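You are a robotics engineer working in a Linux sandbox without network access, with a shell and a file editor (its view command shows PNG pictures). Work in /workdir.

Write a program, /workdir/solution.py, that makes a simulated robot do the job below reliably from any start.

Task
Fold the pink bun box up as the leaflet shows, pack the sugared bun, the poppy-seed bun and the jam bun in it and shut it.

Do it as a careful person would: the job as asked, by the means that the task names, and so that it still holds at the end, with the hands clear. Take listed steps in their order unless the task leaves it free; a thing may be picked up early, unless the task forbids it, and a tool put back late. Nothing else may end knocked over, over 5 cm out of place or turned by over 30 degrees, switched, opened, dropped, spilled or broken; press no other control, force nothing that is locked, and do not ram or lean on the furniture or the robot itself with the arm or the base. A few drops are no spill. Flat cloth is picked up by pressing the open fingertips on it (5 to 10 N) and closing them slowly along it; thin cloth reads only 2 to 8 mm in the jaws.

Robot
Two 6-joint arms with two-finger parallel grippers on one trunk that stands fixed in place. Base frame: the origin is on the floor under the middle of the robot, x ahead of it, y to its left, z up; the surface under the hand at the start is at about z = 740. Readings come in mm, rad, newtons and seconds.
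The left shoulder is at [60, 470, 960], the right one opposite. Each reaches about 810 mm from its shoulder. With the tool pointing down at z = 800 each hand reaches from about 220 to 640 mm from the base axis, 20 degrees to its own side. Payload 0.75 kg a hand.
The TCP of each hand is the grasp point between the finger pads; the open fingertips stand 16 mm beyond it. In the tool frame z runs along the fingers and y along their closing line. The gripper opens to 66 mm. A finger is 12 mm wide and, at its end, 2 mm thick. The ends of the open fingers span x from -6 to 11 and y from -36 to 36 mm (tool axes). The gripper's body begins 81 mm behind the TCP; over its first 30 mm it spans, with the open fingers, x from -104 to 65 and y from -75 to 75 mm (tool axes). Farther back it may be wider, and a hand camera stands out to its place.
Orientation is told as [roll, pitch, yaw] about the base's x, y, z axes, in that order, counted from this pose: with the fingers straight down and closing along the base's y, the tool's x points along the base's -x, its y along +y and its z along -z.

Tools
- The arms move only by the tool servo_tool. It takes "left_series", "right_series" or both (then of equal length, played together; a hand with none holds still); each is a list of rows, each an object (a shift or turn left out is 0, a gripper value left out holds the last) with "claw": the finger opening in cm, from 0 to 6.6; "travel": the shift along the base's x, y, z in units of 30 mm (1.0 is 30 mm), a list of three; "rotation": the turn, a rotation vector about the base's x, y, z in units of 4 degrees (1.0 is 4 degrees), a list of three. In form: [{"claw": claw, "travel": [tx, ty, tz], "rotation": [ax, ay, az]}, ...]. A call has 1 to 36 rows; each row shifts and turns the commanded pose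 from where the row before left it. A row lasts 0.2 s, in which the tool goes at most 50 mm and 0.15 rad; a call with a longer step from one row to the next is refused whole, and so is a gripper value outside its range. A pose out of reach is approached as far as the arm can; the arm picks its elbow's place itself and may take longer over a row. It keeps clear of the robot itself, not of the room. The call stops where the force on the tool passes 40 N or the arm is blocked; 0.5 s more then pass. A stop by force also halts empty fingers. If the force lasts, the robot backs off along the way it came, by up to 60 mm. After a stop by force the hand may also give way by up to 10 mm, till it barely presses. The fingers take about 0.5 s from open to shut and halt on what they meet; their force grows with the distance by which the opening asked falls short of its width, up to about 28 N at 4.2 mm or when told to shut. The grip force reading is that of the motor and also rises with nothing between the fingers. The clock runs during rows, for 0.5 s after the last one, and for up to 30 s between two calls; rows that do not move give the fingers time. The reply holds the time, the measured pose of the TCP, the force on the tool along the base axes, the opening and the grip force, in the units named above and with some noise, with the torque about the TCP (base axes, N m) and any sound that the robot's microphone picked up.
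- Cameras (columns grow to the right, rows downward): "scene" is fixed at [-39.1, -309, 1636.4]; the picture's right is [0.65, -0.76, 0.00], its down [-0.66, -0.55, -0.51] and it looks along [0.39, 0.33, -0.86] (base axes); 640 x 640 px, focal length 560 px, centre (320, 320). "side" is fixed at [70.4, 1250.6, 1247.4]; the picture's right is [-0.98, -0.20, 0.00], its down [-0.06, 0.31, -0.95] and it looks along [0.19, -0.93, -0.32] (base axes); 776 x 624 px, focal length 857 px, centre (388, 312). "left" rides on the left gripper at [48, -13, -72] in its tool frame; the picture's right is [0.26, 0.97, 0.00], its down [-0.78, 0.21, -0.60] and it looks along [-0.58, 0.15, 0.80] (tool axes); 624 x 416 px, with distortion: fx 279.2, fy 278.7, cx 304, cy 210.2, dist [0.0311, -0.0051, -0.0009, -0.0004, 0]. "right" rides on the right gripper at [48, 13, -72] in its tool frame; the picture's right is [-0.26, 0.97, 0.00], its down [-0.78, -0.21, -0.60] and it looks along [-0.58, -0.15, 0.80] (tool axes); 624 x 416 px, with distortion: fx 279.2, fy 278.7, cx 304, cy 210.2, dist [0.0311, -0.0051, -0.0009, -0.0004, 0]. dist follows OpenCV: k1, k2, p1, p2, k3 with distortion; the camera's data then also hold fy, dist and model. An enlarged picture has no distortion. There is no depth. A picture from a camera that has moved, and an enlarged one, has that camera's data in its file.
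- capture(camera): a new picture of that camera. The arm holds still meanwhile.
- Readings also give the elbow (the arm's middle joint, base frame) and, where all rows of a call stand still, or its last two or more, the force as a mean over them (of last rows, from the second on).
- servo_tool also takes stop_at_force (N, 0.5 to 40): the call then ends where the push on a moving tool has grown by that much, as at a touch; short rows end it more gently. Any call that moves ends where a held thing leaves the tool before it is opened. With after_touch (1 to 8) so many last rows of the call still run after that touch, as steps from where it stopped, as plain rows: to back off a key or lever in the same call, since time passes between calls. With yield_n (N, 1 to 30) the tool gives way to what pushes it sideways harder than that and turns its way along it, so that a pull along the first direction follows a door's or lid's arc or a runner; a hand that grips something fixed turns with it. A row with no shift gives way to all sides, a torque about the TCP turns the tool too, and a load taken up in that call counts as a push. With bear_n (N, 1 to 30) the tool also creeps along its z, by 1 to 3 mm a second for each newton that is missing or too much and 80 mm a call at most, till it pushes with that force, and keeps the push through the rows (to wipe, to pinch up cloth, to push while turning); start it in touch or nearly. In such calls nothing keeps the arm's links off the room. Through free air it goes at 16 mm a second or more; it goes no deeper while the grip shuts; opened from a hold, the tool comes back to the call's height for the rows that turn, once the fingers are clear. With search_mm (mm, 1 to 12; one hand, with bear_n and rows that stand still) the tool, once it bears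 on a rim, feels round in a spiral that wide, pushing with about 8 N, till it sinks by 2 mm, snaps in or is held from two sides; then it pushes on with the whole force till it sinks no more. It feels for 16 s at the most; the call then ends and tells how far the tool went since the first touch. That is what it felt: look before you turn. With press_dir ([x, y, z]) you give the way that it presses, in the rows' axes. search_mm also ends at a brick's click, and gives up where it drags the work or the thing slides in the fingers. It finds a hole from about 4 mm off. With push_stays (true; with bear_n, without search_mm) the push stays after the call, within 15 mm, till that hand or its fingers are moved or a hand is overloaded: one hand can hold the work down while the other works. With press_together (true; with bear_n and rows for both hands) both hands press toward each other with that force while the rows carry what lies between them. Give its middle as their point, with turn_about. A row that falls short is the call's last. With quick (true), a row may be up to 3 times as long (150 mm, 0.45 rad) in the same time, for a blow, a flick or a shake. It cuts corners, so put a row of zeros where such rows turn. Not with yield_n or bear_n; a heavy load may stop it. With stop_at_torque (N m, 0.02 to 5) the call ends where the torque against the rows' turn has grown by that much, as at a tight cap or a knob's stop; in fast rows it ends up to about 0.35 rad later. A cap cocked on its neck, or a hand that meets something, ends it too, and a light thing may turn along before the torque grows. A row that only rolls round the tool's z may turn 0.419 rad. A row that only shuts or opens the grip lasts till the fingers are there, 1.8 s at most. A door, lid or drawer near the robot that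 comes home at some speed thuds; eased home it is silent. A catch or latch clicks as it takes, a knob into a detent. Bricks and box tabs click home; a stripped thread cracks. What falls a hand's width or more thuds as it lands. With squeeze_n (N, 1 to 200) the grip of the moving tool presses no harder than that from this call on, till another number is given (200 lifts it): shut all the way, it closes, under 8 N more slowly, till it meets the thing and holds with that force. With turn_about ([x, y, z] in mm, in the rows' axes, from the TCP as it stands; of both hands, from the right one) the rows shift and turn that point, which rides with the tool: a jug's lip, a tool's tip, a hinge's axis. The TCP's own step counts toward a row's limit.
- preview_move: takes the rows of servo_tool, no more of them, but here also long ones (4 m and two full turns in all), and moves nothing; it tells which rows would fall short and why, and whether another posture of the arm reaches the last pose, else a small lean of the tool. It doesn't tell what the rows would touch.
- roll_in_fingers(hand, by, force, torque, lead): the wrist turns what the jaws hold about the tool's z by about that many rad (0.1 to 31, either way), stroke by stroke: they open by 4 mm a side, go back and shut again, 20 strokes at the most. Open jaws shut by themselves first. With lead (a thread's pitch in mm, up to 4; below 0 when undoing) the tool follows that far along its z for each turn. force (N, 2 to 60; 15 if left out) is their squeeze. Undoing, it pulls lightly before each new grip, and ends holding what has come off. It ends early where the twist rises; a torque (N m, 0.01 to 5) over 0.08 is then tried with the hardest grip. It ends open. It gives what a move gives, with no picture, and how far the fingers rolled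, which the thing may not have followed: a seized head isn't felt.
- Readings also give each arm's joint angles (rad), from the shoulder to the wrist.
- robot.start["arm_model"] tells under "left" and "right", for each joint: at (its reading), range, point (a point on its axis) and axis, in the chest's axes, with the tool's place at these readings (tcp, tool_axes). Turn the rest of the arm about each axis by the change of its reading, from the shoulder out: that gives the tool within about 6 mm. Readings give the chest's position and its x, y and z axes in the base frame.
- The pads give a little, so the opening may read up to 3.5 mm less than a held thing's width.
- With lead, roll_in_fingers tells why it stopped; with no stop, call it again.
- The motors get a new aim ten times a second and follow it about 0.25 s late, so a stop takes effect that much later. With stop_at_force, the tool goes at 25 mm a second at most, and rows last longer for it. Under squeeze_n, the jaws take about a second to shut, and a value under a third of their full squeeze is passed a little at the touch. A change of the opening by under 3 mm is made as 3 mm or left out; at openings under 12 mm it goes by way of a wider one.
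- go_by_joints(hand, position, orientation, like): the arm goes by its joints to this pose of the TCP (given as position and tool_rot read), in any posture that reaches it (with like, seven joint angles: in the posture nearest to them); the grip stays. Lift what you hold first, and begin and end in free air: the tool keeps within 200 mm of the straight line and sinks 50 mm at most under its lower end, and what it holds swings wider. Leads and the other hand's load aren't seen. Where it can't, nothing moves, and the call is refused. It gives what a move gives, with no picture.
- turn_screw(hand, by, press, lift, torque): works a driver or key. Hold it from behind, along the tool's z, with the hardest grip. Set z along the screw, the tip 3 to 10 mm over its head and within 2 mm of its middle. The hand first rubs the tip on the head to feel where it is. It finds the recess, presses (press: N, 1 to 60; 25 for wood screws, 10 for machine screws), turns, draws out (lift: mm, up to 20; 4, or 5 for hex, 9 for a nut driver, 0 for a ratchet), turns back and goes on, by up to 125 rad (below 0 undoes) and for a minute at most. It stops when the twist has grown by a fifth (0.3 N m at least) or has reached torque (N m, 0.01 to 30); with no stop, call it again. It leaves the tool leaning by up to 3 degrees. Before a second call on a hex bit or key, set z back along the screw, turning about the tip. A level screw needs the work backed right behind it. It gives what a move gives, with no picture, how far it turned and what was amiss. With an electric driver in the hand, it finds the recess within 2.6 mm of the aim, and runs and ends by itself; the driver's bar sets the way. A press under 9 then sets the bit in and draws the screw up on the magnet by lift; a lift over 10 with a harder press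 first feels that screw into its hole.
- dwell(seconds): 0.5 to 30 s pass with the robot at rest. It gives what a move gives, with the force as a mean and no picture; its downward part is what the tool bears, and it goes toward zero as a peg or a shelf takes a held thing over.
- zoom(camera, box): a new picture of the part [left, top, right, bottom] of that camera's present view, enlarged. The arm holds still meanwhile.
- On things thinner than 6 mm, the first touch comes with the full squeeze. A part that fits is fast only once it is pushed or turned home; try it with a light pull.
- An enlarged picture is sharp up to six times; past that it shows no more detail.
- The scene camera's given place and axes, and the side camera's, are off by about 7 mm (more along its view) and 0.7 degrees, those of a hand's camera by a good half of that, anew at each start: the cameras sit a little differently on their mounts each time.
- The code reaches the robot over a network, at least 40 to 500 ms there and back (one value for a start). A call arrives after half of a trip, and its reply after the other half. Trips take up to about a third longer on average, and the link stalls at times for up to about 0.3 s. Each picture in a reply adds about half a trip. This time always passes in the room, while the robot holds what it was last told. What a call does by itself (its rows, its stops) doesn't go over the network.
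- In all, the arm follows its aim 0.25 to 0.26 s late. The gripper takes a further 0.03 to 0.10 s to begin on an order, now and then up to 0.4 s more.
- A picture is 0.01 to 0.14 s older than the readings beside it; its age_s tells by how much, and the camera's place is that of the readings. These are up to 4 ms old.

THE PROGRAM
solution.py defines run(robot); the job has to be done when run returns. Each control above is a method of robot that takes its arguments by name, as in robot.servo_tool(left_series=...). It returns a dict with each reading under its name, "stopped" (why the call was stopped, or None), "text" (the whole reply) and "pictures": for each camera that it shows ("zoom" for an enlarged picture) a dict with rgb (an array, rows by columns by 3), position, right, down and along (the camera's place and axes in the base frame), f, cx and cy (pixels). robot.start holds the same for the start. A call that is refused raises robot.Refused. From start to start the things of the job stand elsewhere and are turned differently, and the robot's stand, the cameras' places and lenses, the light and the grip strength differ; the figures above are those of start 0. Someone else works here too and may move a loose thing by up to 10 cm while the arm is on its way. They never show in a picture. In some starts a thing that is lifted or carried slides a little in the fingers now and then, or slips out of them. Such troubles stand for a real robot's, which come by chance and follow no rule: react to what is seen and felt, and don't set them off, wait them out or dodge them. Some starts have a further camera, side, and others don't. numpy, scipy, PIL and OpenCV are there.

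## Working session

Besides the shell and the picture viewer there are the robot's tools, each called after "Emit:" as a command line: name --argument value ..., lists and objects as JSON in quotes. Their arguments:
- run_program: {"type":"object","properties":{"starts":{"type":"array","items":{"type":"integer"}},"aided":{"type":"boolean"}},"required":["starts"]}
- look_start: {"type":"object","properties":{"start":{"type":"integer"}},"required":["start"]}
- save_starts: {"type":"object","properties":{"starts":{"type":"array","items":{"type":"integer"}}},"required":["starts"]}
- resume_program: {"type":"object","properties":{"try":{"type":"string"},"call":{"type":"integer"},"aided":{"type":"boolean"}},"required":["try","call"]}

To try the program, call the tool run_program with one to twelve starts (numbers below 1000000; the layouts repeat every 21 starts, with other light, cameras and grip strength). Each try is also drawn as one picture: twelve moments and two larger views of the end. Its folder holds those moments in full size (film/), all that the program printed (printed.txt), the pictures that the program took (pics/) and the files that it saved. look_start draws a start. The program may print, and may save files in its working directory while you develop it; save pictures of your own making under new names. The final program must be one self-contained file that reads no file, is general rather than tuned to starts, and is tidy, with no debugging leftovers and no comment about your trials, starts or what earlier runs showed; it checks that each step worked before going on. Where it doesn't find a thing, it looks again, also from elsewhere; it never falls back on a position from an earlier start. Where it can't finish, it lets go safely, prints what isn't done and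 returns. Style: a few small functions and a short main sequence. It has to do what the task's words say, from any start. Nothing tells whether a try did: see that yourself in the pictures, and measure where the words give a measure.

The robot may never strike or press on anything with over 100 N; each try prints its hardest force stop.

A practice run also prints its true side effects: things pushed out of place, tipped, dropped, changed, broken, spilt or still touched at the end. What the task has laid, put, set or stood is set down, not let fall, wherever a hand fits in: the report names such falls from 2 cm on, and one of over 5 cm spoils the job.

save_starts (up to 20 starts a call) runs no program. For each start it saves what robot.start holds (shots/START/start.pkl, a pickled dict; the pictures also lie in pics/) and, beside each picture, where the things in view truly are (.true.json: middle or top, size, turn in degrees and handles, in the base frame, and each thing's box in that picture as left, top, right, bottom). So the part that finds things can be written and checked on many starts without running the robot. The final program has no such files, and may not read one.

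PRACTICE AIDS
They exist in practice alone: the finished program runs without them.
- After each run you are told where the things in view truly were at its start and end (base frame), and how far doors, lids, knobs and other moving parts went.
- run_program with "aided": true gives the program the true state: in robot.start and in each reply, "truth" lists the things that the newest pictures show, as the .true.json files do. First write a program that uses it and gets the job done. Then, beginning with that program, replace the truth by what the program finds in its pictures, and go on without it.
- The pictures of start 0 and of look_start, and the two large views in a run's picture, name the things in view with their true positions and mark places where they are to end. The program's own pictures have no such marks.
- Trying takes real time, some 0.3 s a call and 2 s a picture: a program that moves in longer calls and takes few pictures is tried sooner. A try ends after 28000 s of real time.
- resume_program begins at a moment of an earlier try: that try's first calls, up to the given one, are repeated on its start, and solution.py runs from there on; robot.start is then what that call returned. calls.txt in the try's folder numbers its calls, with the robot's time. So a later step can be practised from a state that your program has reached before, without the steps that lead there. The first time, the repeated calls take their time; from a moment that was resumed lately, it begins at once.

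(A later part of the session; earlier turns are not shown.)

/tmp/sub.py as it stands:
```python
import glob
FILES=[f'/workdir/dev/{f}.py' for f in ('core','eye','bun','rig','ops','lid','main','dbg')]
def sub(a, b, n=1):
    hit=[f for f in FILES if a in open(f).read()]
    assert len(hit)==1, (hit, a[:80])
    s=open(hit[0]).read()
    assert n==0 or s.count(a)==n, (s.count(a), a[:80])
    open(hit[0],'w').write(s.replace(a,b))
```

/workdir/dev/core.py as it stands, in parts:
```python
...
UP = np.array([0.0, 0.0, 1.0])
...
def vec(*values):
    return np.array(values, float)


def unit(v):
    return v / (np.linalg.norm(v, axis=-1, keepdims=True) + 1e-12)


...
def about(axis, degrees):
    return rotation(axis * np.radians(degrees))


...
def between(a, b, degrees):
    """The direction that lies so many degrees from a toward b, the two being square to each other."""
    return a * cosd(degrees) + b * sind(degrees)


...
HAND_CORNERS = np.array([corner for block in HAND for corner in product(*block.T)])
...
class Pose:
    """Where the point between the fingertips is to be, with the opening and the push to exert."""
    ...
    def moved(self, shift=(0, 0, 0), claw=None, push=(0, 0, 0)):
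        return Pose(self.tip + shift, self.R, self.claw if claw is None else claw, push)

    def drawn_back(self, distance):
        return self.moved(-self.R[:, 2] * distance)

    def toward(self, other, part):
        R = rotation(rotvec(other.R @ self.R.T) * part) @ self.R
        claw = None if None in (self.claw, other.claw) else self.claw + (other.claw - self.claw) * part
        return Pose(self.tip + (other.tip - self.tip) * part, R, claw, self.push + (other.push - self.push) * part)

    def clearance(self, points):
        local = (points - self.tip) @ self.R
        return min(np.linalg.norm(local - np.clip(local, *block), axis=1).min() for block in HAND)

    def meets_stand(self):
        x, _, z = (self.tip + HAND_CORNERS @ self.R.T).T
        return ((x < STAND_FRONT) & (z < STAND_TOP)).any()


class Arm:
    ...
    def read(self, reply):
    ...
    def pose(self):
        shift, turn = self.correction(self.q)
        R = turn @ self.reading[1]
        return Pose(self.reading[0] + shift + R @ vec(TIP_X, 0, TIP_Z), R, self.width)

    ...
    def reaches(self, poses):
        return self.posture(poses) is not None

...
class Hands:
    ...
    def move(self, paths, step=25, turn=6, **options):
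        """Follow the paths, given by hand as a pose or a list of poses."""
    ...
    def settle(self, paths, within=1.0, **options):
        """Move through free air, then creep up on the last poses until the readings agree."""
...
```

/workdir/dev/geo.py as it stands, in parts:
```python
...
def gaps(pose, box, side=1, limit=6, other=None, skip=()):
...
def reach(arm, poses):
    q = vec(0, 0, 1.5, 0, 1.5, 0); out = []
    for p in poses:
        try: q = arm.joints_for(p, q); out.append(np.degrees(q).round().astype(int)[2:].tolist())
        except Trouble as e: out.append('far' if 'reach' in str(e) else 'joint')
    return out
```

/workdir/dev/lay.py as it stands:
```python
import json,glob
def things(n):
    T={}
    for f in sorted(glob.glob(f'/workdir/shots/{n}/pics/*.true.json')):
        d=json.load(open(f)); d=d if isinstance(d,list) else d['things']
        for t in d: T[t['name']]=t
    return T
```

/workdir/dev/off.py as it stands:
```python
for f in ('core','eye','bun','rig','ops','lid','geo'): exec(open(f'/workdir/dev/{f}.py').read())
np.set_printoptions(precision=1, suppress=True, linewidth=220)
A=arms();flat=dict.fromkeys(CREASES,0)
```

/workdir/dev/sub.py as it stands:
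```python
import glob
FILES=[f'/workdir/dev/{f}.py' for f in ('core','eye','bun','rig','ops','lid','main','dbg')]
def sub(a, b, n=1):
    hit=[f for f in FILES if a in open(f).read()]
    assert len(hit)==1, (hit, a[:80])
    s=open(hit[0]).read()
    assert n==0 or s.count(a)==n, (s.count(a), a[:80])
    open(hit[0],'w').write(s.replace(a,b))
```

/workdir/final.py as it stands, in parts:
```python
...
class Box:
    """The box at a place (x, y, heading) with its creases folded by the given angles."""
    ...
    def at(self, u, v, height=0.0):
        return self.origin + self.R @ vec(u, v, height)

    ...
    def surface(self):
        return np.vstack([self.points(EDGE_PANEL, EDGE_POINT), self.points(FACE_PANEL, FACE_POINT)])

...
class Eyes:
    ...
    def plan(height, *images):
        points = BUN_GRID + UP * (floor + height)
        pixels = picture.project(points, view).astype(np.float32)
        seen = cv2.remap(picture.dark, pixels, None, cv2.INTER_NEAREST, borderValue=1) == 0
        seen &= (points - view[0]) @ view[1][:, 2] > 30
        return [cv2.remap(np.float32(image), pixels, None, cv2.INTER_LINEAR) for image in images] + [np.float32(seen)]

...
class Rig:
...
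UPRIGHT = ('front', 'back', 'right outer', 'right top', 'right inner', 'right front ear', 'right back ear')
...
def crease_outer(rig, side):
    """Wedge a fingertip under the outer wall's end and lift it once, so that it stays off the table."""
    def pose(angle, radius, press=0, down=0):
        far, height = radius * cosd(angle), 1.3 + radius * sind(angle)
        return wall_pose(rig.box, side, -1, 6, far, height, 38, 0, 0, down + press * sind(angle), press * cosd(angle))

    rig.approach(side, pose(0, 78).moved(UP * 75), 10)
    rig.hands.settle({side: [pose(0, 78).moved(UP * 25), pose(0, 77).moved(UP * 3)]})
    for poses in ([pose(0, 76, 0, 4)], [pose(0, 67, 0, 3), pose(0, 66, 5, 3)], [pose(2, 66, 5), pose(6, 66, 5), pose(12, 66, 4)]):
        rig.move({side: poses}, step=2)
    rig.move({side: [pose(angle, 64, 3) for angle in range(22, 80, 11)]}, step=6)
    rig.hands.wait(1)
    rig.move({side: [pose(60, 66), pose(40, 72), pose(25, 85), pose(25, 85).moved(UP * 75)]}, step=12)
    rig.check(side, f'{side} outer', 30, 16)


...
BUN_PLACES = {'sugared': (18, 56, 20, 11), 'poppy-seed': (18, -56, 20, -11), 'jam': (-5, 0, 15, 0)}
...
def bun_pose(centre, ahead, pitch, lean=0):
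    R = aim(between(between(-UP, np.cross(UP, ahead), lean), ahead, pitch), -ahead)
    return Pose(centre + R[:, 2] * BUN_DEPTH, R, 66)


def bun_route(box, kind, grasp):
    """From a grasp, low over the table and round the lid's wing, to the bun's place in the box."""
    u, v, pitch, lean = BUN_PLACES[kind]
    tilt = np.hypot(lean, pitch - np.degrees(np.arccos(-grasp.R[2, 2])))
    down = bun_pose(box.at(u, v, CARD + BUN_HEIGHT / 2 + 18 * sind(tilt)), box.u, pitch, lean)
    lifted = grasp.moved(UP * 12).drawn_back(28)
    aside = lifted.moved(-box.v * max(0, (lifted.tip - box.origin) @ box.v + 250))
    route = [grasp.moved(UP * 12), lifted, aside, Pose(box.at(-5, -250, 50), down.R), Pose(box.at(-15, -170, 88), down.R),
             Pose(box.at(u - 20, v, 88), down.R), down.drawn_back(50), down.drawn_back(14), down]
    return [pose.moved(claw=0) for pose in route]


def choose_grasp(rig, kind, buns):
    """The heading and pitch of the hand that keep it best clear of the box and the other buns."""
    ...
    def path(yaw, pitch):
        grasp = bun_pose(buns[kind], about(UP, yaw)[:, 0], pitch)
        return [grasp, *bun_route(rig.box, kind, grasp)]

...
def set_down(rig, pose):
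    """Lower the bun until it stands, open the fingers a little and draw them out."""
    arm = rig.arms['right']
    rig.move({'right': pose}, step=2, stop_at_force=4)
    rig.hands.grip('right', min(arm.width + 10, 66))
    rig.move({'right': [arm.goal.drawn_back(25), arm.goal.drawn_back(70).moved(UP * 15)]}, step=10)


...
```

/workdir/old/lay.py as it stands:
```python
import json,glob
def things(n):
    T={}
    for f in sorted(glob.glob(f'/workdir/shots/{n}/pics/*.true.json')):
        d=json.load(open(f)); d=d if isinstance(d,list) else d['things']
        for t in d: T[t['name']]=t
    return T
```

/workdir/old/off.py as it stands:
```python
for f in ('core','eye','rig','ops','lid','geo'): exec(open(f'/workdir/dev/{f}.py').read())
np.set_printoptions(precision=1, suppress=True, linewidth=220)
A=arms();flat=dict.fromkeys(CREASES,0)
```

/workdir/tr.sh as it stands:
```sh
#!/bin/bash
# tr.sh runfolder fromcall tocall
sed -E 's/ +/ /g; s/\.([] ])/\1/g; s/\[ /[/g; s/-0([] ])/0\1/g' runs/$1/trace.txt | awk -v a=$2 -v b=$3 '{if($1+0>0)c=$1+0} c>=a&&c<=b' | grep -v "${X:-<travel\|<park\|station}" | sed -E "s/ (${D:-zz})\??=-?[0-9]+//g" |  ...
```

View /workdir/pics/a.png

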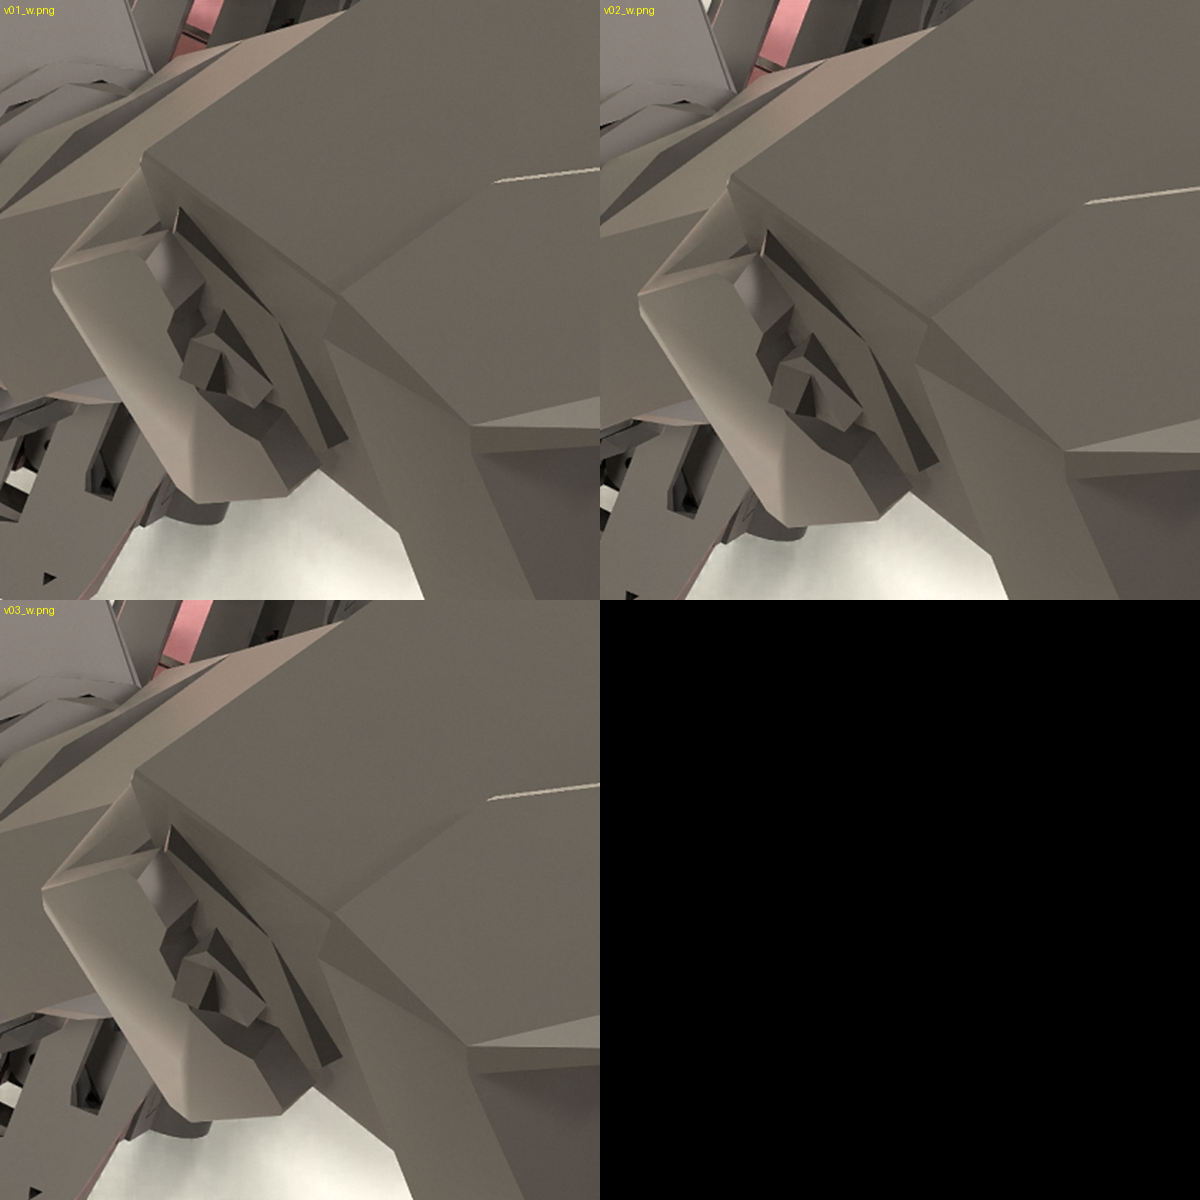

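```bash
cd /workdir; python3 - <<'E'
exec(open('/workdir/dev/sub.py').read())
sub('''    rig.hands.settle({side: [pose(0, 78).moved(UP * 25), pose(0, 77).moved(UP * 3)]})
    for poses in ([pose(0, 76, 0, 4)], [pose(0, 67, 0, 3), pose(0, 66, 5, 3)], [pose(2, 66, 5), pose(6, 66, 5), pose(12, 66, 4)]):
        rig.move({side: poses}, step=2)
''','''    rig.hands.settle({side: [pose(0, 78).moved(UP * 25), pose(0, 75).moved(UP * 4)]})
    for poses in ([pose(0, 66).moved(UP * 4)], [pose(0, 66, 0, 2), pose(0, 66, 5, 1)], [pose(2, 66, 5), pose(6, 66, 5), pose(12, 66, 4)]):
        rig.move({side: poses}, step=2)
''')
E
cat > /tmp/a.py <<'E'
exec(open('/workdir/dev/off.py').read())
ang={**flat,**dict.fromkeys(UPRIGHT,90),'back':89,'left back ear':90,'left front ear':90,'left outer':90,'left top':90,'left inner':90}
R=A['right']
for place in ((341,50,-2),(352,50,0),(335,68,0)):
  b=Box(place,ang)
  for kind in BUN_PLACES:
    g=bun_pose(vec(425,-267,762),about(UP,20)[:,0],20)
    r=bun_route(b,kind,g)
    print(place,kind,[int(p.meets_stand()) for p in r],[round(np.linalg.norm(p.tip+unit(p.tip-R.shoulder)*8-p.R[:,2]*215-R.shoulder)) for p in r], [round((p.tip + HAND_CORNERS @ p.R.T)[:,0].min()) for p in r[3:]])
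    if place[0]==341:
        for p in r[3:]: print('     ',gaps(p.moved(claw=48),b,-1,limit=10), gaps(p.moved(claw=60),b,-1,limit=4))
E
python3 /tmp/a.py;  X='look<\|<travel\|<park\|station' D='front|back|lbe|lfe|rbe|rfe|ro|rt|ri|lo|lt|li' ./tr.sh 088_start2 606 665
```

```text
(341, 50, -2) sugared [0, 0, 0, 1, 0, 0, 0, 0, 0] [355, 347, 347, 312, 378, 589, 581, 590, 594] [152, 144, 165, 170, 183, 187]
      {'d405/STAND': 0} {'d405/STAND': 0}
      {'d405/STAND': 10} {'d405/STAND': 10}
      {'d405/STAND': 19} {}
      {'d405/STAND': 18} {}
      {'f-/lt': 8, 'f-/li': 8} {'f-/lt': 3, 'f-/li': 2}
      {'f+/base': 3, 'f+/front': 10, 'f+/table': 5, 'f-/base': 10, 'f-/lfe': 8, 'f-/lo': 8, 'f-/lt': 3, 'f-/li': 3, 'c-/lfe': 9, 'c-/lo': 7, 'c-/lt': 6, 'c-/li': 6, 'cam/lid': 7} {'f+/base': 2, 'f+/table': 4, 'f-/lfe': 3, 'f-/lo': 2, 'f-/lt': -3, 'f-/li': -3}
(341, 50, -2) poppy-seed [0, 0, 0, 1, 0, 0, 0, 0, 0] [355, 347, 347, 375, 447, 557, 563, 560, 560] [153, 146, 163, 168, 180, 185]
      {'d405/STAND': 1} {'d405/STAND': 1}
      {'d405/STAND': 12} {'d405/STAND': 12}
      {'d405/STAND': 19} {}
      {'d405/STAND': 16} {}
      {'f+/rt': 7, 'f+/ri': 8} {'f+/rt': 2, 'f+/ri': 2}
      {'f+/base': 10, 'f+/rfe': 8, 'f+/ro': 8, 'f+/rt': 3, 'f+/ri': 3, 'c+/rfe': 9, 'c+/ro': 7, 'c+/rt': 6, 'c+/ri': 6, 'f-/base': 3, 'f-/front': 10, 'f-/table': 5, 'cam/lid': 7} {'f+/rfe': 3, 'f+/ro': 2, 'f+/rt': -3, 'f+/ri': -3, 'f-/base': 2, 'f-/table': 4}
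(341, 50, -2) jam [0, 0, 0, 0, 0, 0, 0, 0, 0] [355, 347, 347, 354, 422, 572, 572, 574, 575] [162, 154, 150, 159, 168, 172]
      {'d405/STAND': 8} {'d405/STAND': 8}
      {} {}
      {} {}
      {'d405/STAND': 11} {'d405/STAND': 11}
      {'f+/front': 6, 'f-/front': 6, 'd405/STAND': 15} {}
      {'f+/base': 6, 'f+/front': 1, 'f+/table': 8, 'c+/front': 2, 'f-/base': 6, 'f-/front': 1, 'f-/table': 8, 'c-/front': 2, 'd405/STAND': 19} {'f+/front': 1, 'c+/front': 2, 'f-/front': 1, 'c-/front': 2}
(352, 50, 0) sugared [0, 0, 0, 0, 0, 0, 0, 0, 0] [355, 347, 347, 323, 385, 591, 583, 592, 597] [173, 163, 176, 181, 193, 198]
(352, 50, 0) poppy-seed [0, 0, 0, 0, 0, 0, 0, 0, 0] [355, 347, 347, 383, 451, 559, 565, 563, 563] [173, 163, 176, 181, 193, 198]
(352, 50, 0) jam [0, 0, 0, 0, 0, 0, 0, 0, 0] [355, 347, 347, 364, 428, 574, 574, 576, 577] [182, 172, 162, 171, 180, 184]
(335, 68, 0) sugared [0, 0, 0, 1, 0, 0, 0, 0, 0] [355, 347, 347, 326, 391, 601, 593, 603, 607] [156, 146, 159, 164, 176, 181]
(335, 68, 0) poppy-seed [0, 0, 0, 1, 0, 0, 0, 0, 0] [355, 347, 347, 389, 459, 569, 575, 573, 572] [156, 146, 159, 164, 176, 181]
(335, 68, 0) jam [0, 0, 0, 0, 0, 0, 0, 0, 0] [355, 347, 347, 368, 435, 584, 584, 586, 587] [165, 155, 145, 154, 163, 167]
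 611 travel<pack_bun r tip[-49 -270 261] off[0 0 1] F[0 1 1] w66.0 | [343 46 741] -2 t0
 bun sugared [445 -251 762] coarse [-1 4 0] fine [2 3 0] inbox [106 -298 22]
 615 settle<pack_bun r tip[109 -292 17] off[-2 3 0] F[0 1 -1] w66.0 | [343 46 741] -2 t0
 616 settle<pack_bun r tip[111 -294 17] off[0 1 0] F[2 2 0] w66.0 | [343 46 741] -2 t0
 617 grip<pack_bun r tip[111 -293 17] off[0 1 1] F[1 1 -1] w47.3 | [343 46 741] -2 t0
 619 deliver<pack_bun r tip[0 55 88] off[2 -1 0] F[1 4 0] w45.6 | [343 46 741] -2 t0
 621 settle<deliver<pack_bun r tip[13 56 25] off[-2 2 0] F[2 8 -1] w45.6 | [343 46 741] -2 t0
 622 settle<deliver<pack_bun r tip[14 54 22] off[-1 0 -3] F[3 9 -2] w45.6 | [343 46 741] -2 t0
 623 settle<deliver<pack_bun r tip[14 54 24] off[-1 -1 -1] F[0 2 -1] w45.6 | [343 46 741] -2 t0
 624 settle<deliver<pack_bun r tip[15 54 25] off[0 0 -1] F[1 5 -2] w45.6 | [343 46 741] -2 t0
 STOP 1094.3 stopped in row 2 (right hand): the force on the tool changed by as much as was asked; the commanded pose now lies on the row's lin
 625 set_down<deliver<pack_bun r tip[16 56 23] off[0 0 0] F[3 8 -1] w45.6 | [343 46 741] -2 t0
 626 grip<set_down<deliver<pack_bun r tip[16 57 23] off[0 1 0] F[2 3 0] w55.6 | [343 46 741] -2 t0
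 627 set_down<deliver<pack_bun r tip[-8 40 100] off[0 -3 -2] F[-2 -4 0] w55.6 | [343 46 741] -2 t0
 628 pack_bun r tip[-9 42 101] off[0 -1 -1] F[-1 -1 -1] w65.7 | [343 46 741] -2 t0
 bun sugared [358 104 754] coarse [8 1 0] fine [4 2 0] inbox [10 55 14]
 630 pack_bun r tip[-21 -191 109] off[-3 -1 -1] F[-1 0 -2] w65.7 | [343 46 741] -2 t0
OK 11 pack_bun c=633 t=1109 [343 46 741] -2 t0 | err[4 4 1] lt+4
 637 travel<pack_bun r tip[-48 -271 261] off[2 -1 1] F[2 3 1] w65.7 | [343 46 741] -2 t0
 bun poppy-seed [478 -330 762] coarse [2 6 0] fine [4 6 0] inbox [140 -377 22]
 643 settle<pack_bun r tip[143 -373 15] off[-2 -1 -1] F[-2 0 0] w65.7 | [343 46 741] -2 t0
 644 settle<pack_bun r tip[143 -373 15] off[-2 -2 -1] F[-3 0 0] w65.7 | [343 46 741] -2 t0
 645 settle<pack_bun r tip[146 -372 16] off[1 -1 0] F[0 0 -3] w65.7 | [343 46 741] -2 t0
 646 settle<pack_bun r tip[147 -373 16] off[1 -1 0] F[2 2 -2] w65.7 | [343 46 741] -2 t0
 647 settle<pack_bun r tip[146 -373 16] off[1 -2 0] F[2 1 -2] w65.7 | [343 46 741] -2 t0
 648 grip<pack_bun r tip[146 -372 16] off[1 -1 0] F[1 0 0] w46.5 | [343 46 741] -2 t0
 650 deliver<pack_bun r tip[-2 -56 88] off[0 0 0] F[2 5 -1] w44.6 | [343 46 741] -2 t0
 652 settle<deliver<pack_bun r tip[14 -55 24] off[-2 0 0] F[2 4 -1] w44.6 | [343 46 741] -2 t0
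 653 settle<deliver<pack_bun r tip[14 -54 24] off[-2 1 0] F[-1 0 -1] w44.6 | [343 46 741] -2 t0
 654 settle<deliver<pack_bun r tip[14 -54 25] off[-1 1 0] F[1 5 -1] w44.6 | [343 46 741] -2 t0
 655 settle<deliver<pack_bun r tip[15 -53 25] off[0 2 0] F[2 6 -2] w44.6 | [343 46 741] -2 t0
 656 settle<deliver<pack_bun r tip[15 -56 25] off[0 -1 1] F[0 -1 -2] w44.6 | [343 46 741] -2 t0
 STOP 1149.2 stopped in row 2 (right hand): the force on the tool changed by as much as was asked; the commanded pose now lies on the row's lin
 657 set_down<deliver<pack_bun r tip[15 -55 25] off[0 0 0] F[-1 -1 0] w44.6 | [343 46 741] -2 t0
 658 grip<set_down<deliver<pack_bun r tip[15 -55 25] off[1 0 0] F[0 -1 0] w54.6 | [343 46 741] -2 t0
 659 set_down<deliver<pack_bun r tip[-8 -45 103] off[1 -3 -1] F[-1 -4 -1] w54.6 | [343 46 741] -2 t0
 660 pack_bun r tip[-8 -45 103] off[1 -3 -2] F[-1 -4 0] w65.7 | [343 46 741] -2 t0
 bun poppy-seed [354 -11 754] coarse [9 5 0] fine [3 3 0] inbox [9 -61 14]
 662 pack_bun r tip[-18 -190 108] off[0 0 -2] F[1 2 -2] w65.7 | [343 46 741] -2 t0
OK 12 pack_bun c=665 t=1163 [343 46 741] -2 t0 | err[4 4 1] lt+4
```

```bash
cd /workdir; python3 - <<'E'
exec(open('/workdir/dev/sub.py').read())
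sub("Pose(box.at(-5, -250, 50), down.R), Pose(box.at(-15, -170, 88), down.R),", "Pose(box.at(25, -250, 50), down.R), Pose(box.at(-12, -175, 88), down.R),")
sub("    rig.move({'right': pose}, step=2, stop_at_force=4)\n", "    rig.move({'right': pose}, step=3)\n")
E
cat > dev/plan.py <<'E'
exec(open('/workdir/dev/off.py').read())
from lay import things
ang={**flat,**dict.fromkeys(UPRIGHT,90),'back':89,'left back ear':90,'left front ear':90,'left outer':90,'left top':90,'left inner':90}
class R(Rig):
    def __init__(s,box): s.arms=A; s._b=box
    box=property(lambda s:s._b)
rim = np.array([between(vec(24, 0, 0), vec(0, 24, 0), angle) + UP * 6 for angle in range(0, 360, 20)])
import sys
for n in eval(sys.argv[1]):
    T=things(n); buns={k:vec(*T[k+' bun']['centre']) for k in BUN_PLACES}
    line=f'{n:2d} '+' '.join(str(b[:2].astype(int)) for b in buns.values())
    for place in eval(sys.argv[2]):
        rig=R(Box(place,ang)); left=dict(buns); line+=' |'
        for kind in BUN_PLACES:
            try:
                ahead,pitch=choose_grasp(rig,kind,left); g=bun_pose(left.pop(kind),ahead,pitch)
                th=np.vstack([rig.box.surface(),*(c+rim for c in left.values())]); r=bun_route(rig.box,kind,g)
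                way=[g.drawn_back(70),g]+r[:6]; room=min(a.toward(b,k).clearance(th) for a,b in zip(way,way[1:-1]) for k in np.linspace(0,1,6))
                line+=f' {np.degrees(np.arctan2(ahead[1],ahead[0])):4.0f}/{pitch:2d}/{room:2.0f}'
            except Trouble: line+='   ---    '
    print(line,flush=True)
E
cd dev; cp ../dev/lay.py /tmp/; cd ..; time PYTHONPATH=dev python3 dev/plan.py 'range(21)' '((345,50,0),(338,58,-3),(353,42,3))'
```

```text
Traceback (most recent call last):
  File "/workdir/dev/plan.py", line 1, in <module>
    exec(open('/workdir/dev/off.py').read())
    ~~~~^^^^^^^^^^^^^^^^^^^^^^^^^^^^^^^^^^^^
  File "<string>", line 1, in <module>
  File "<string>", line 3, in <module>
ModuleNotFoundError: No module named 'cv2'

real	0m0.030s
user	0m0.021s
sys	0m0.009s
```

```bash
cd /workdir; time python3 dev/plan.py 'range(21)' '((345,50,0),(338,58,-3),(353,42,3))'
```

```text
 0 [ 297 -202] [ 381 -192] [ 465 -182] |   20/ 5/17   20/20/27   20/15/20 |   ---       20/20/21   20/15/23 |   20/ 5/17   20/20/27   20/15/10
 1 [ 385 -185] [ 469 -197] [ 553 -209] |   20/20/41   20/20/18   20/15/24 |   ---       20/20/16   20/15/20 |   20/20/41   20/20/21   20/15/25
 2 [ 445 -251] [ 478 -330] [ 511 -408] |  -10/20/18  -10/20/18  -10/15/34 |   ---      -25/20/13  -10/15/23 |  -10/20/18  -10/20/18  -10/15/34
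 3 [379 -98] [ 460 -124] [ 541 -149] |   65/38/ 9   65/38/11   20/15/22 |   ---       65/32/ 8   20/15/22 |   80/38/ 9   65/38/11   20/15/23
 4 [ 573 -305] [ 499 -262] [ 426 -220] |    5/20/15    5/20/14   20/15/34 |   ---        5/20/14   20/15/34 |    5/20/15    5/20/14   20/15/34
 5 [ 413 -176] [ 426 -260] [ 438 -344] |  140/20/13  -10/20/12    5/15/34 |   ---      -40/20/13    5/15/29 |    5/20/10  -10/20/12    5/15/34
 6 [ 561 -217] [ 520 -292] [ 479 -367] |   20/20/13  -40/20/11    5/15/34 |   ---      -25/20/ 9    5/15/34 |   20/20/13  -40/20/11    5/15/34
 7 [ 401 -179] [ 482 -203] [ 563 -228] |   20/20/30   20/20/18    5/15/27 |   ---       20/20/14    5/15/19 |   20/20/34   20/20/20    5/15/28
 8 [ 503 -137] [ 419 -153] [ 336 -170] |    5/20/12   35/26/11   20/15/34 |   ---       35/26/12   20/15/34 |   20/ 5/20   20/20/11   20/15/34
 9 [ 575 -245] [ 490 -243] [ 405 -240] |    5/20/17   20/20/18   20/15/34 |   ---       20/20/18   20/15/34 |    5/20/11   20/20/18   20/15/34
10 [ 425 -267] [ 357 -216] [ 289 -165] |    5/20/11    5/20/12   35/ 5/34 |   ---        5/20/12   35/ 5/34 |    5/20/12    5/20/12   35/ 5/34
11 [493 -21] [569 -60] [645 -99] |   20/20/ 0   20/20/ 0   20/32/23 |   ---       20/20/ 4   20/32/24 |   20/20/ 0   20/20/ 0   20/32/23
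12 [ 431 -313] [ 498 -365] [ 565 -417] |    5/20/29    5/20/27  -10/15/34 |   ---      -10/20/16  -10/15/21 |    5/20/29    5/20/27  -10/15/34
13 [ 525 -277] [ 515 -193] [ 504 -109] |  -40/20/12   20/20/10   20/15/10 |   ---        5/20/ 9   20/15/23 |  -40/20/12   20/20/10   20/ 5/10
14 [ 524 -184] [ 554 -263] [ 584 -342] |  -10/20/16  -10/20/16    5/15/34 |   ---      -40/20/15    5/15/34 |  -10/20/16  -10/20/16    5/15/34
15 [ 440 -178] [ 365 -217] [ 289 -256] |   20/26/ 9   20/20/22   35/ 5/34 |   ---       20/20/22   35/ 5/34 |   20/26/13   20/20/22   35/ 5/34
16 [ 449 -291] [ 483 -213] [ 517 -135] |   20/20/26   20/20/22   20/15/23 |   ---       20/15/10   20/15/23 |   20/20/26   20/20/25   20/15/11
17 [419 -98] [ 442 -180] [ 465 -262] |   20/20/ 0   20/20/ 9   20/15/34 |   ---       20/20/ 9   20/15/34 |   20/20/ 0   20/20/ 8   20/15/34
18 [ 573 -300] [ 505 -249] [ 436 -199] |    5/20/12    5/20/13   20/15/26 |   ---        5/20/13   20/15/26 |    5/20/12    5/20/13   20/15/21
19 [ 607 -232] [ 619 -148] [631 -64] |    5/20/10   20/20/ 8   20/38/18 |   ---      -10/26/ 6   20/38/17 |    5/20/10   20/20/ 9   20/38/ 8
20 [ 554 -178] [ 507 -249] [ 460 -320] |   20/20/14   20/20/14    5/15/34 |   ---       20/20/14    5/15/34 |   20/20/14   20/20/14    5/15/34
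real	0m39.034s
user	0m39.151s
sys	0m0.052s
```

```bash
cd /workdir; cat > /tmp/a.py <<'E'
import sys; sys.path.insert(0,'/workdir/dev'); sys.argv=['','[]']
exec(open('/workdir/dev/plan.py').read())
for n,place,kind in ((11,(345,50,0),'sugared'),(11,(345,50,0),'poppy-seed'),(17,(345,50,0),'sugared'),(17,(336,66,0),'poppy-seed')):
    T=things(n); buns={k:vec(*T[k+' bun']['centre']) for k in BUN_PLACES}; b=Box(place,ang)
    c=buns.pop('sugared') if kind=='sugared' or n==17 else (buns.pop('sugared'),buns.pop(kind))[1]
    th=np.vstack([b.surface(),*(x+rim for x in buns.values())])
    print(n,place,kind,c)
    for yaw in range(20,171,15):
        row=[]
        for pitch in (5,20,32,45):
            g=bun_pose(c,about(UP,yaw)[:,0],pitch); r=bun_route(b,kind,g)
            row.append(' '.join(f'{p.clearance(th):2.0f}' for p in (g,r[1],g.drawn_back(80),r[1].toward(r[2],.3)))+' '+'.R'[A['right'].reaches([g.drawn_back(70),g])]+'.R'[A['right'].reaches([g.drawn_back(70),g]+r)])
        print(f'{yaw:4d}',' | '.join(row))
E
python3 /tmp/a.py
```

```text
11 (345, 50, 0) sugared [493. -21. 762.]
  20  0  0  3 10 .. |  0  0  0  0 RR |  0  0  0  0 RR |  0  0  0  0 RR
  35  0  0  7 11 .. |  0  0  0  0 R. |  0  0  0  0 R. |  0  0  0  0 R.
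  50  0  4  2  4 .. |  0  0  0  0 .. |  0  0  0  0 R. |  0  0  0  0 RR
  65  5  3  3  3 .. |  0  0  0  0 R. |  0  0  0  0 R. |  0  0  0  0 RR
  80  6  7  8  8 .. |  5  2  8  8 R. |  2  0  8  8 R. |  2  0  9 17 RR
  95  6 13 13 13 .. |  4 16 25 16 R. |  3 18 29 24 RR |  0 15 35 25 RR
 110 14 15 16 15 .. | 12 25 41 26 .. |  5 24 50 22 RR |  0 15 39 18 ..
 125 21 21 28 23 .. | 16 37 52 25 .. |  7 28 51 21 .. |  0 18 39 15 ..
 140 31 33 42 32 .. | 21 41 64 27 .. | 13 32 52 22 .. |  0  9 39 15 ..
 155 35 38 42 38 .. | 23 42 65 31 .. | 15 33 53 24 .. |  0  9 39 15 ..
 170 33 41 44 41 .. | 20 40 64 35 .. | 12 31 52 26 .. |  0 13 39 13 ..
11 (345, 50, 0) poppy-seed [569. -60. 762.]
  20 23 27 47 40 .. |  0  0 12 32 RR |  6  0  0 31 RR |  0  0  0 25 RR
  35 12 38 67 44 .. | 15 37 42 49 .. | 18 37 21 42 R. | 21 27  0 26 RR
  50  9 35 72 37 .. | 11 37 54 41 R. | 12 38 33 44 R. | 14 32 25 46 RR
  65 10 34 71 32 .. |  9 33 64 35 R. |  9 30 57 37 R. |  9 28 57 38 RR
  80  6 33 69 31 .. |  6 29 62 31 .. |  6 25 56 30 R. |  4 18 49 28 R.
  95  6 34 69 30 .. |  4 29 61 26 .. |  3 25 52 23 .. |  0 15 40 20 ..
 110 15 40 71 28 .. | 12 32 60 24 .. |  5 24 51 21 .. |  0 15 39 15 ..
 125 28 47 75 30 .. | 16 37 62 25 .. |  7 28 51 20 .. |  0 18 39 16 ..
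 140 34 52 79 34 .. | 21 41 64 28 .. | 13 32 52 24 .. |  4 23 39 15 ..
 155 35 53 80 41 .. | 23 42 65 34 .. | 15 33 53 25 .. |  5 25 39 15 ..
 170 33 51 78 46 .. | 20 40 64 36 .. | 12 31 52 27 .. |  3 22 39 18 ..
17 (345, 50, 0) sugared [419. -98. 762.]
  20  0  0  0  0 RR |  0  0  0  0 RR |  0  0 17  6 RR |  0  1 21 16 RR
  35  0  0  0  0 R. |  0  0  1  2 R. |  0  0 19 14 RR |  0 11 38 14 RR
  50  0  0  0  0 .. |  0  0  3  7 .. |  0  3 22 19 R. |  0 15 39 14 R.
  65  0  0  0  0 R. |  0  0  6  7 R. |  0  7 26 19 R. |  0 15 39 14 RR
  80  0  0  0  0 R. |  0  0 11 10 R. |  0  9 30 19 RR |  0 19 39 14 RR
  95  0  0  0  0 R. |  0  1 15 13 R. |  0 12 35 22 RR |  0  9 39 15 RR
 110  0  0  0  0 R. |  0  3 20 16 R. |  0 15 39 24 RR |  0  9 39 15 RR
 125  0  0  0  0 R. |  0  4 25 17 R. |  1 19 44 23 RR |  2 18 39 15 RR
 140  0  0  0  0 R. |  0  4 29 16 RR |  4 22 48 20 RR |  0 16 39 15 RR
 155  0  0  2  0 R. |  0  4 32 13 RR |  4 24 51 19 RR |  0 15 39 14 ..
 170  0  0  4  0 R. |  0  3 34  9 RR |  2 24 52 19 .. |  0 16 43 14 ..
17 (336, 66, 0) poppy-seed [419. -98. 762.]
  20  0  0  0  0 RR |  0  0  0  0 RR |  0  0 14  2 RR |  0  6 31 16 RR
  35  0  0  0  0 R. |  0  0  2  1 RR |  1  1 21 14 RR |  1 16 40 14 RR
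  50  0  0  0  0 .. |  0  0  9 12 .. |  1  9 28 19 RR |  0 15 39 14 RR
  65  0  0  0  6 R. |  4  3 17 18 R. |  4 14 36 19 RR |  0 15 39 14 RR
  80  0  0  0  7 R. |  3  6 25 19 R. |  4 19 44 21 R. |  0 19 39 15 RR
  95  0  0  2  0 R. |  0  7 32 24 R. |  8 25 51 24 R. |  0  9 39 15 RR
 110  0  0  8  0 R. |  0  9 38 28 R. | 14 31 52 24 R. |  0  9 39 15 RR
 125  0  0 13  1 R. |  0 13 43 30 R. | 11 30 52 24 R. |  2 18 39 15 RR
 140  0  0 15  0 R. |  2 15 46 26 R. |  5 26 51 21 R. |  0 16 39 15 RR
 155  0  0 16  0 R. |  3 15 47 23 R. |  4 24 51 19 R. |  0 15 39 14 ..
 170  0  0 15  8 R. |  2 13 45 20 R. |  2 24 53 19 .. |  0 16 43 14 ..
```

```bash
cd /workdir; cat > /tmp/a.py <<'E'
import sys; sys.path.insert(0,'/workdir/dev'); sys.argv=['','[]']
exec(open('/workdir/dev/plan.py').read())
for c,place,kind,yaw,pitch in ((vec(493,-21,762),(345,50,0),'sugared',65,20),(vec(419,-98,762),(336,66,0),'poppy-seed',110,32),(vec(419,-98,762),(336,66,0),'poppy-seed',80,20)):
    b=Box(place,ang);g=bun_pose(c,about(UP,yaw)[:,0],pitch); r=[g.drawn_back(70),g]+bun_route(b,kind,g)
    print(reach(A['right'],r),[int(p.meets_stand()) for p in r],[A['right'].reaches(r[:k]) for k in range(1,len(r))])
E
python3 /tmp/a.py
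```

```text
[[67, 10, 50, 153], [59, 10, 47, 153], [59, 10, 48, 153], [63, 10, 49, 153], [96, 20, 37, 127], 'joint', 'joint', 'joint', 'joint', 'joint', 'joint'] [0, 0, 0, 0, 0, 0, 0, 0, 0, 0, 0] [True, True, True, True, True, False, False, False, False, False]
[[89, 39, 56, 77], [87, 43, 49, 75], [87, 42, 50, 76], [88, 40, 53, 77], [98, 41, 53, 67], [110, 148, -46, 77], [96, 153, -59, 78], [57, 157, -78, 73], [54, 157, -76, 73], [55, 156, -72, 74], [55, 156, -70, 74]] [0, 0, 0, 0, 0, 0, 0, 0, 0, 0, 0] [True, True, True, True, True, False, False, False, False, False]
[[97, 20, 41, 125], [93, 23, 34, 124], [93, 22, 36, 125], [95, 21, 38, 125], [107, 26, 36, 111], 'joint', 'joint', 'joint', 'joint', 'joint', 'joint'] [0, 0, 0, 0, 0, 0, 0, 0, 0, 0, 0] [True, True, True, True, True, False, False, False, False, False]
```

```bash
cd /workdir; X=zzz D=zz ./tr.sh 088_start2 166 180; X='<travel\|<park\|station\|settle' ./tr.sh 088_start8 60 197 | cut -c1-150 | grep -v "look<locate<approach" | tail -52
```

```text
 167 pinch_up<lift_edges l tip[-29 -193 21] off[-1 0 1] F[-1 2 2] w52.5 | [346 166 741] 1 t0 lbe?=18 rbe=25 ri=15
 168 grip<pinch_up<lift_edges l tip[-29 -194 22] off[-1 -1 1] F[-2 1 4] w65.4 | [346 166 741] 1 t0 lbe?=18 rbe=25 ri=15
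 169 pinch_up<lift_edges l tip[-28 -205 59] off[0 -1 5] F[-4 10 -1] w66.0 | [346 166 741] 1 t0 lbe?=18 rbe=25 ri=15
 170 look<locate<pinch_up<lift_edges left True 183 / 186 err[1 1 1] 
 171 travel<approach<pinch_up l tip[-26 -210 53] off[0 -2 -1] F[4 -9 0] w66.0 | [346 166 741] 1 t0 lbe?=18 rbe=25 ri=15
 173 settle<travel<approach l tip[-86 18 16] off[0 -4 1] F[0 -1 1] w66.0 | [346 166 741] 1 t0 lbe=18 rbe=25 ri?=15
 174 settle<travel<approach l tip[-86 21 14] off[0 -1 0] F[1 -1 0] w66.0 | [346 166 741] 1 t0 lbe=18 rbe=25 ri?=15
 175 settle<travel<approach l tip[-86 23 14] off[-1 1 0] F[0 2 0] w66.0 | [346 166 741] 1 t0 lbe=18 rbe=25 ri?=15
 176 look<locate<approach<pinch_up left True 87 / 93 err[2 2 0] 
 TEXT 290.2 left hand out of reach, approached as far as the arm can: row 1 (row 1: the arm would meet the robot's body; short by 5.0 mm and 0.0 rad)
 TROUBLE 177 move<settle<pinch_up an arm cannot go where it has to | [346 166 741] 1 t0 lbe=18 rbe=25 ri?=15
 180 let_go<park<withdraw l tip[-92 25 98] off[0 4 -3] F[-1 2 -1] w66.0 | [346 166 741] 1 t0 lbe=18 rbe=25 ri?=15
 111 grip<pinch_up<lift_edges l tip[78 -117 1] off[-1 1 0] F[-2 1 18] w65.3 | [345 175 741] 1 t0 lbe?=17
 112 pinch_up<lift_edges l tip[78 -116 3] off[-1 1 0] F[0 1 18] w65.3 | [345 175 741] 1 t0 lbe?=17 rbe=5
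 113 pinch_up<lift_edges l tip[78 -107 19] off[-1 4 -4] F[-1 1 17] w51.8 | [345 177 741] 1 t0 lbe=17 rbe=3
 115 pinch_up<lift_edges l tip[78 -109 20] off[-1 2 -3] F[0 1 2] w52.8 | [346 176 741] 1 t0 lbe?=17 rbe=3
 116 grip<pinch_up<lift_edges l tip[79 -112 24] off[0 -1 2] F[1 -1 3] w65.7 | [347 178 741] 1 t0 lbe?=17 rbe=3
 117 pinch_up<lift_edges l tip[77 -124 61] off[-2 -1 6] F[-8 8 -1] w66.0 | [347 178 741] 1 t0 lbe?=17 rbe=3
 118 look<locate<pinch_up<lift_edges left True 141 / 143 err[2 -4 0] 
 119 travel<approach<pinch_up l tip[78 -127 58] off[-1 -1 4] F[-6 8 0] w66.0 | [347 178 741] 1 t0 lbe?=17 rbe=3
 128 pinch_up<lift_edges l tip[78 -117 1] off[-1 1 1] F[1 -2 17] w66.0 | [347 178 741] 1 t0 lbe?=17 rbe=3
 129 grip<pinch_up<lift_edges l tip[78 -117 1] off[-1 1 1] F[2 -3 19] w65.7 | [347 178 741] 1 t0 lbe?=17 rbe=3
 130 pinch_up<lift_edges l tip[78 -117 3] off[-1 0 0] F[-1 0 16] w65.3 | [346 178 741] 1 t0 lbe?=17 rbe=8
 131 pinch_up<lift_edges l tip[76 -110 19] off[-3 1 -4] F[1 -2 14] w51.2 | [346 186 741] 0 t0 lbe?=17 rbe=46
 133 pinch_up<lift_edges l tip[77 -110 20] off[-2 0 -2] F[0 -1 0] w53.1 | [346 189 741] 0 t0 lbe?=17 rbe=22
 134 grip<pinch_up<lift_edges l tip[77 -113 24] off[-2 -2 1] F[-1 -1 3] w65.7 | [346 191 741] 0 t0 lbe?=17 rbe=22
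 135 pinch_up<lift_edges l tip[78 -124 60] off[-1 -1 6] F[-7 7 0] w66.0 | [346 191 741] 0 t0 lbe?=17 rbe=22
 136 look<locate<pinch_up<lift_edges left True 148 / 151 err[3 -4 0] 
 137 travel<approach<pinch_up l tip[82 -136 54] off[0 -1 0] F[6 -6 0] w66.0 | [346 191 741] 0 t0 lbe?=17 rbe=22
 143 pinch_up<lift_edges l tip[-29 -198 0] off[-1 1 0] F[-2 2 20] w66.0 | [347 193 741] -1 t0 lbe?=17 rbe=22
 144 grip<pinch_up<lift_edges l tip[-29 -198 0] off[-1 1 0] F[-1 -1 18] w65.7 | [347 193 741] -1 t0 lbe?=17 rbe=22
 145 pinch_up<lift_edges l tip[-29 -198 2] off[-1 1 -1] F[-2 1 17] w65.7 | [347 193 741] -1 t0 lbe?=17 rbe=22 ri=2
 146 pinch_up<lift_edges l tip[-29 -192 20] off[-1 1 -1] F[1 -1 18] w59.1 | [349 194 741] -2 t0 lbe?=17 rbe=22 ri=36
 148 pinch_up<lift_edges l tip[-29 -194 21] off[-1 -2 1] F[1 -3 4] w54.8 | [347 194 741] -1 t0 lbe?=17 rbe=22 ri=36
 149 grip<pinch_up<lift_edges l tip[-29 -194 21] off[-1 -2 1] F[1 -3 3] w65.3 | [347 194 741] -1 t0 lbe?=17 rbe=22 ri=16
 150 pinch_up<lift_edges l tip[-28 -202 59] off[0 2 5] F[-5 9 0] w65.7 | [348 194 741] -1 t0 lbe?=17 rbe=22 ri=16
 151 look<locate<pinch_up<lift_edges left True 184 / 186 err[1 -4 0] 
 152 travel<approach<pinch_up l tip[-27 -206 55] off[0 1 1] F[-2 3 -1] w65.7 | [348 194 741] -1 t0 lbe?=17 rbe=22 ri=16
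 158 pinch_up<lift_edges l tip[-82 22 1] off[-2 0 0] F[-3 1 20] w65.0 | [348 194 741] -1 t0 lbe=17 rbe=22 ri?=16
 159 grip<pinch_up<lift_edges l tip[-82 22 0] off[-1 0 0] F[-2 1 18] w62.7 | [348 194 741] -1 t0 lbe=17 rbe=22 ri?=16
 160 pinch_up<lift_edges l tip[-78 22 3] off[3 0 -1] F[0 1 13] w52.1 | [347 194 741] -1 t0 lbe=17 rbe=22 ri?=16
 161 pinch_up<lift_edges l tip[-80 22 3] off[1 0 0] F[0 -2 1] w51.8 | [345 195 741] -1 t0 lbe=17 rbe=22 ri?=16
 162 grip<pinch_up<lift_edges l tip[-81 22 3] off[0 0 0] F[-1 0 3] w65.3 | [348 195 741] -1 t0 lbe=17 rbe=22 ri?=16
 163 pinch_up<lift_edges l tip[-84 22 54] off[1 0 0] F[1 -1 -1] w65.7 | [348 195 741] -1 t0 lbe=17 rbe=22 ri?=16
 164 look<locate<pinch_up<lift_edges left True 97 / 97 err[2 -2 0] 
 165 travel<approach<pinch_up l tip[-85 20 55] off[2 0 0] F[2 -1 -2] w65.7 | [348 195 741] -1 t0 lbe=17 rbe=22 ri?=16
 172 pinch_up<lift_edges l tip[-82 22 1] off[-1 0 1] F[-5 3 23] w65.0 | [350 195 741] -1 t0 lbe=17 rbe=22 ri?=16
 173 grip<pinch_up<lift_edges l tip[-81 22 1] off[0 0 0] F[-2 1 20] w60.7 | [350 195 741] -1 t0 lbe=17 rbe=22 ri?=16
 174 pinch_up<lift_edges l tip[-81 22 3] off[0 0 -1] F[-2 0 16] w60.7 | [350 195 741] -1 t0 front=4 lbe=17 rbe=22 ri?=16
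 175 pinch_up<lift_edges l tip[-77 21 15] off[0 -1 -3] F[-2 -1 15] w56.1 | [350 195 741] -1 t0 front=8 lbe=17 rbe=22 ri?=16
 177 pinch_up<lift_edges l tip[-76 23 14] off[1 1 -3] F[1 0 -1] w51.8 | [349 196 741] -1 t0 front=6 lbe=17 rbe=22 ri?=16
 178 grip<pinch_up<lift_edges l tip[-78 22 17] off[-1 0 0] F[0 0 4] w65.0 | [351 195 741] -1 t0 front=7 lbe=17 rbe=22 ri?=16
 179 pinch_up<lift_edges l tip[-86 21 55] off[0 -1 0] F[2 -1 0] w65.7 | [351 195 741] -1 t0 front=7 lbe=17 rbe=22 ri?=16
 180 look<locate<pinch_up<lift_edges left True 96 / 96 err[2 -2 0] 
 181 travel<approach<pinch_up l tip[-88 22 54] off[1 0 0] F[-1 0 1] w65.7 | [351 195 741] -1 t0 front=7 lbe=17 rbe=22 ri?=16
 187 pinch_up<lift_edges l tip[-84 21 0] off[-3 -1 -1] F[-4 1 20] w65.3 | [351 195 741] -1 t0 front=7 lbe=17 rbe=22 ri?=16
 188 grip<pinch_up<lift_edges l tip[-83 21 0] off[-2 -1 -1] F[-2 1 17] w60.4 | [351 195 741] -1 t0 front=7 lbe=17 rbe=22 ri?=16
 189 pinch_up<lift_edges l tip[-83 21 3] off[-2 -1 -1] F[-3 0 16] w60.4 | [351 195 741] -1 t0 front=11 lbe=17 rbe=22 ri?=16
 190 pinch_up<lift_edges l tip[-79 21 15] off[-2 -1 -2] F[-1 -2 18] w59.4 | [351 195 741] -1 t0 front=36 lbe=17 rbe=22 ri?=16
 192 pinch_up<lift_edges l tip[-79 21 18] off[-2 -1 1] F[-1 -1 6] w53.5 | [353 195 741] -1 t0 front=37 lbe=17 rbe=22 ri?=16
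 193 grip<pinch_up<lift_edges l tip[-78 21 17] off[-1 -1 0] F[-1 0 4] w65.7 | [354 195 741] -1 t0 front=16 lbe=17 rbe=22 ri?=16
 194 pinch_up<lift_edges l tip[-86 21 55] off[0 -1 0] F[2 -1 0] w66.0 | [353 195 741] -1 t0 front=16 lbe=17 rbe=22 ri?=16
 195 look<locate<pinch_up<lift_edges left True 95 / 95 err[2 -2 0] 
OK 1 lift_edges c=197 t=356 [353 195 741] -1 t0 front=16 lbe=17 rbe?=22 ri?=16 | err[2 -2 0] 
```

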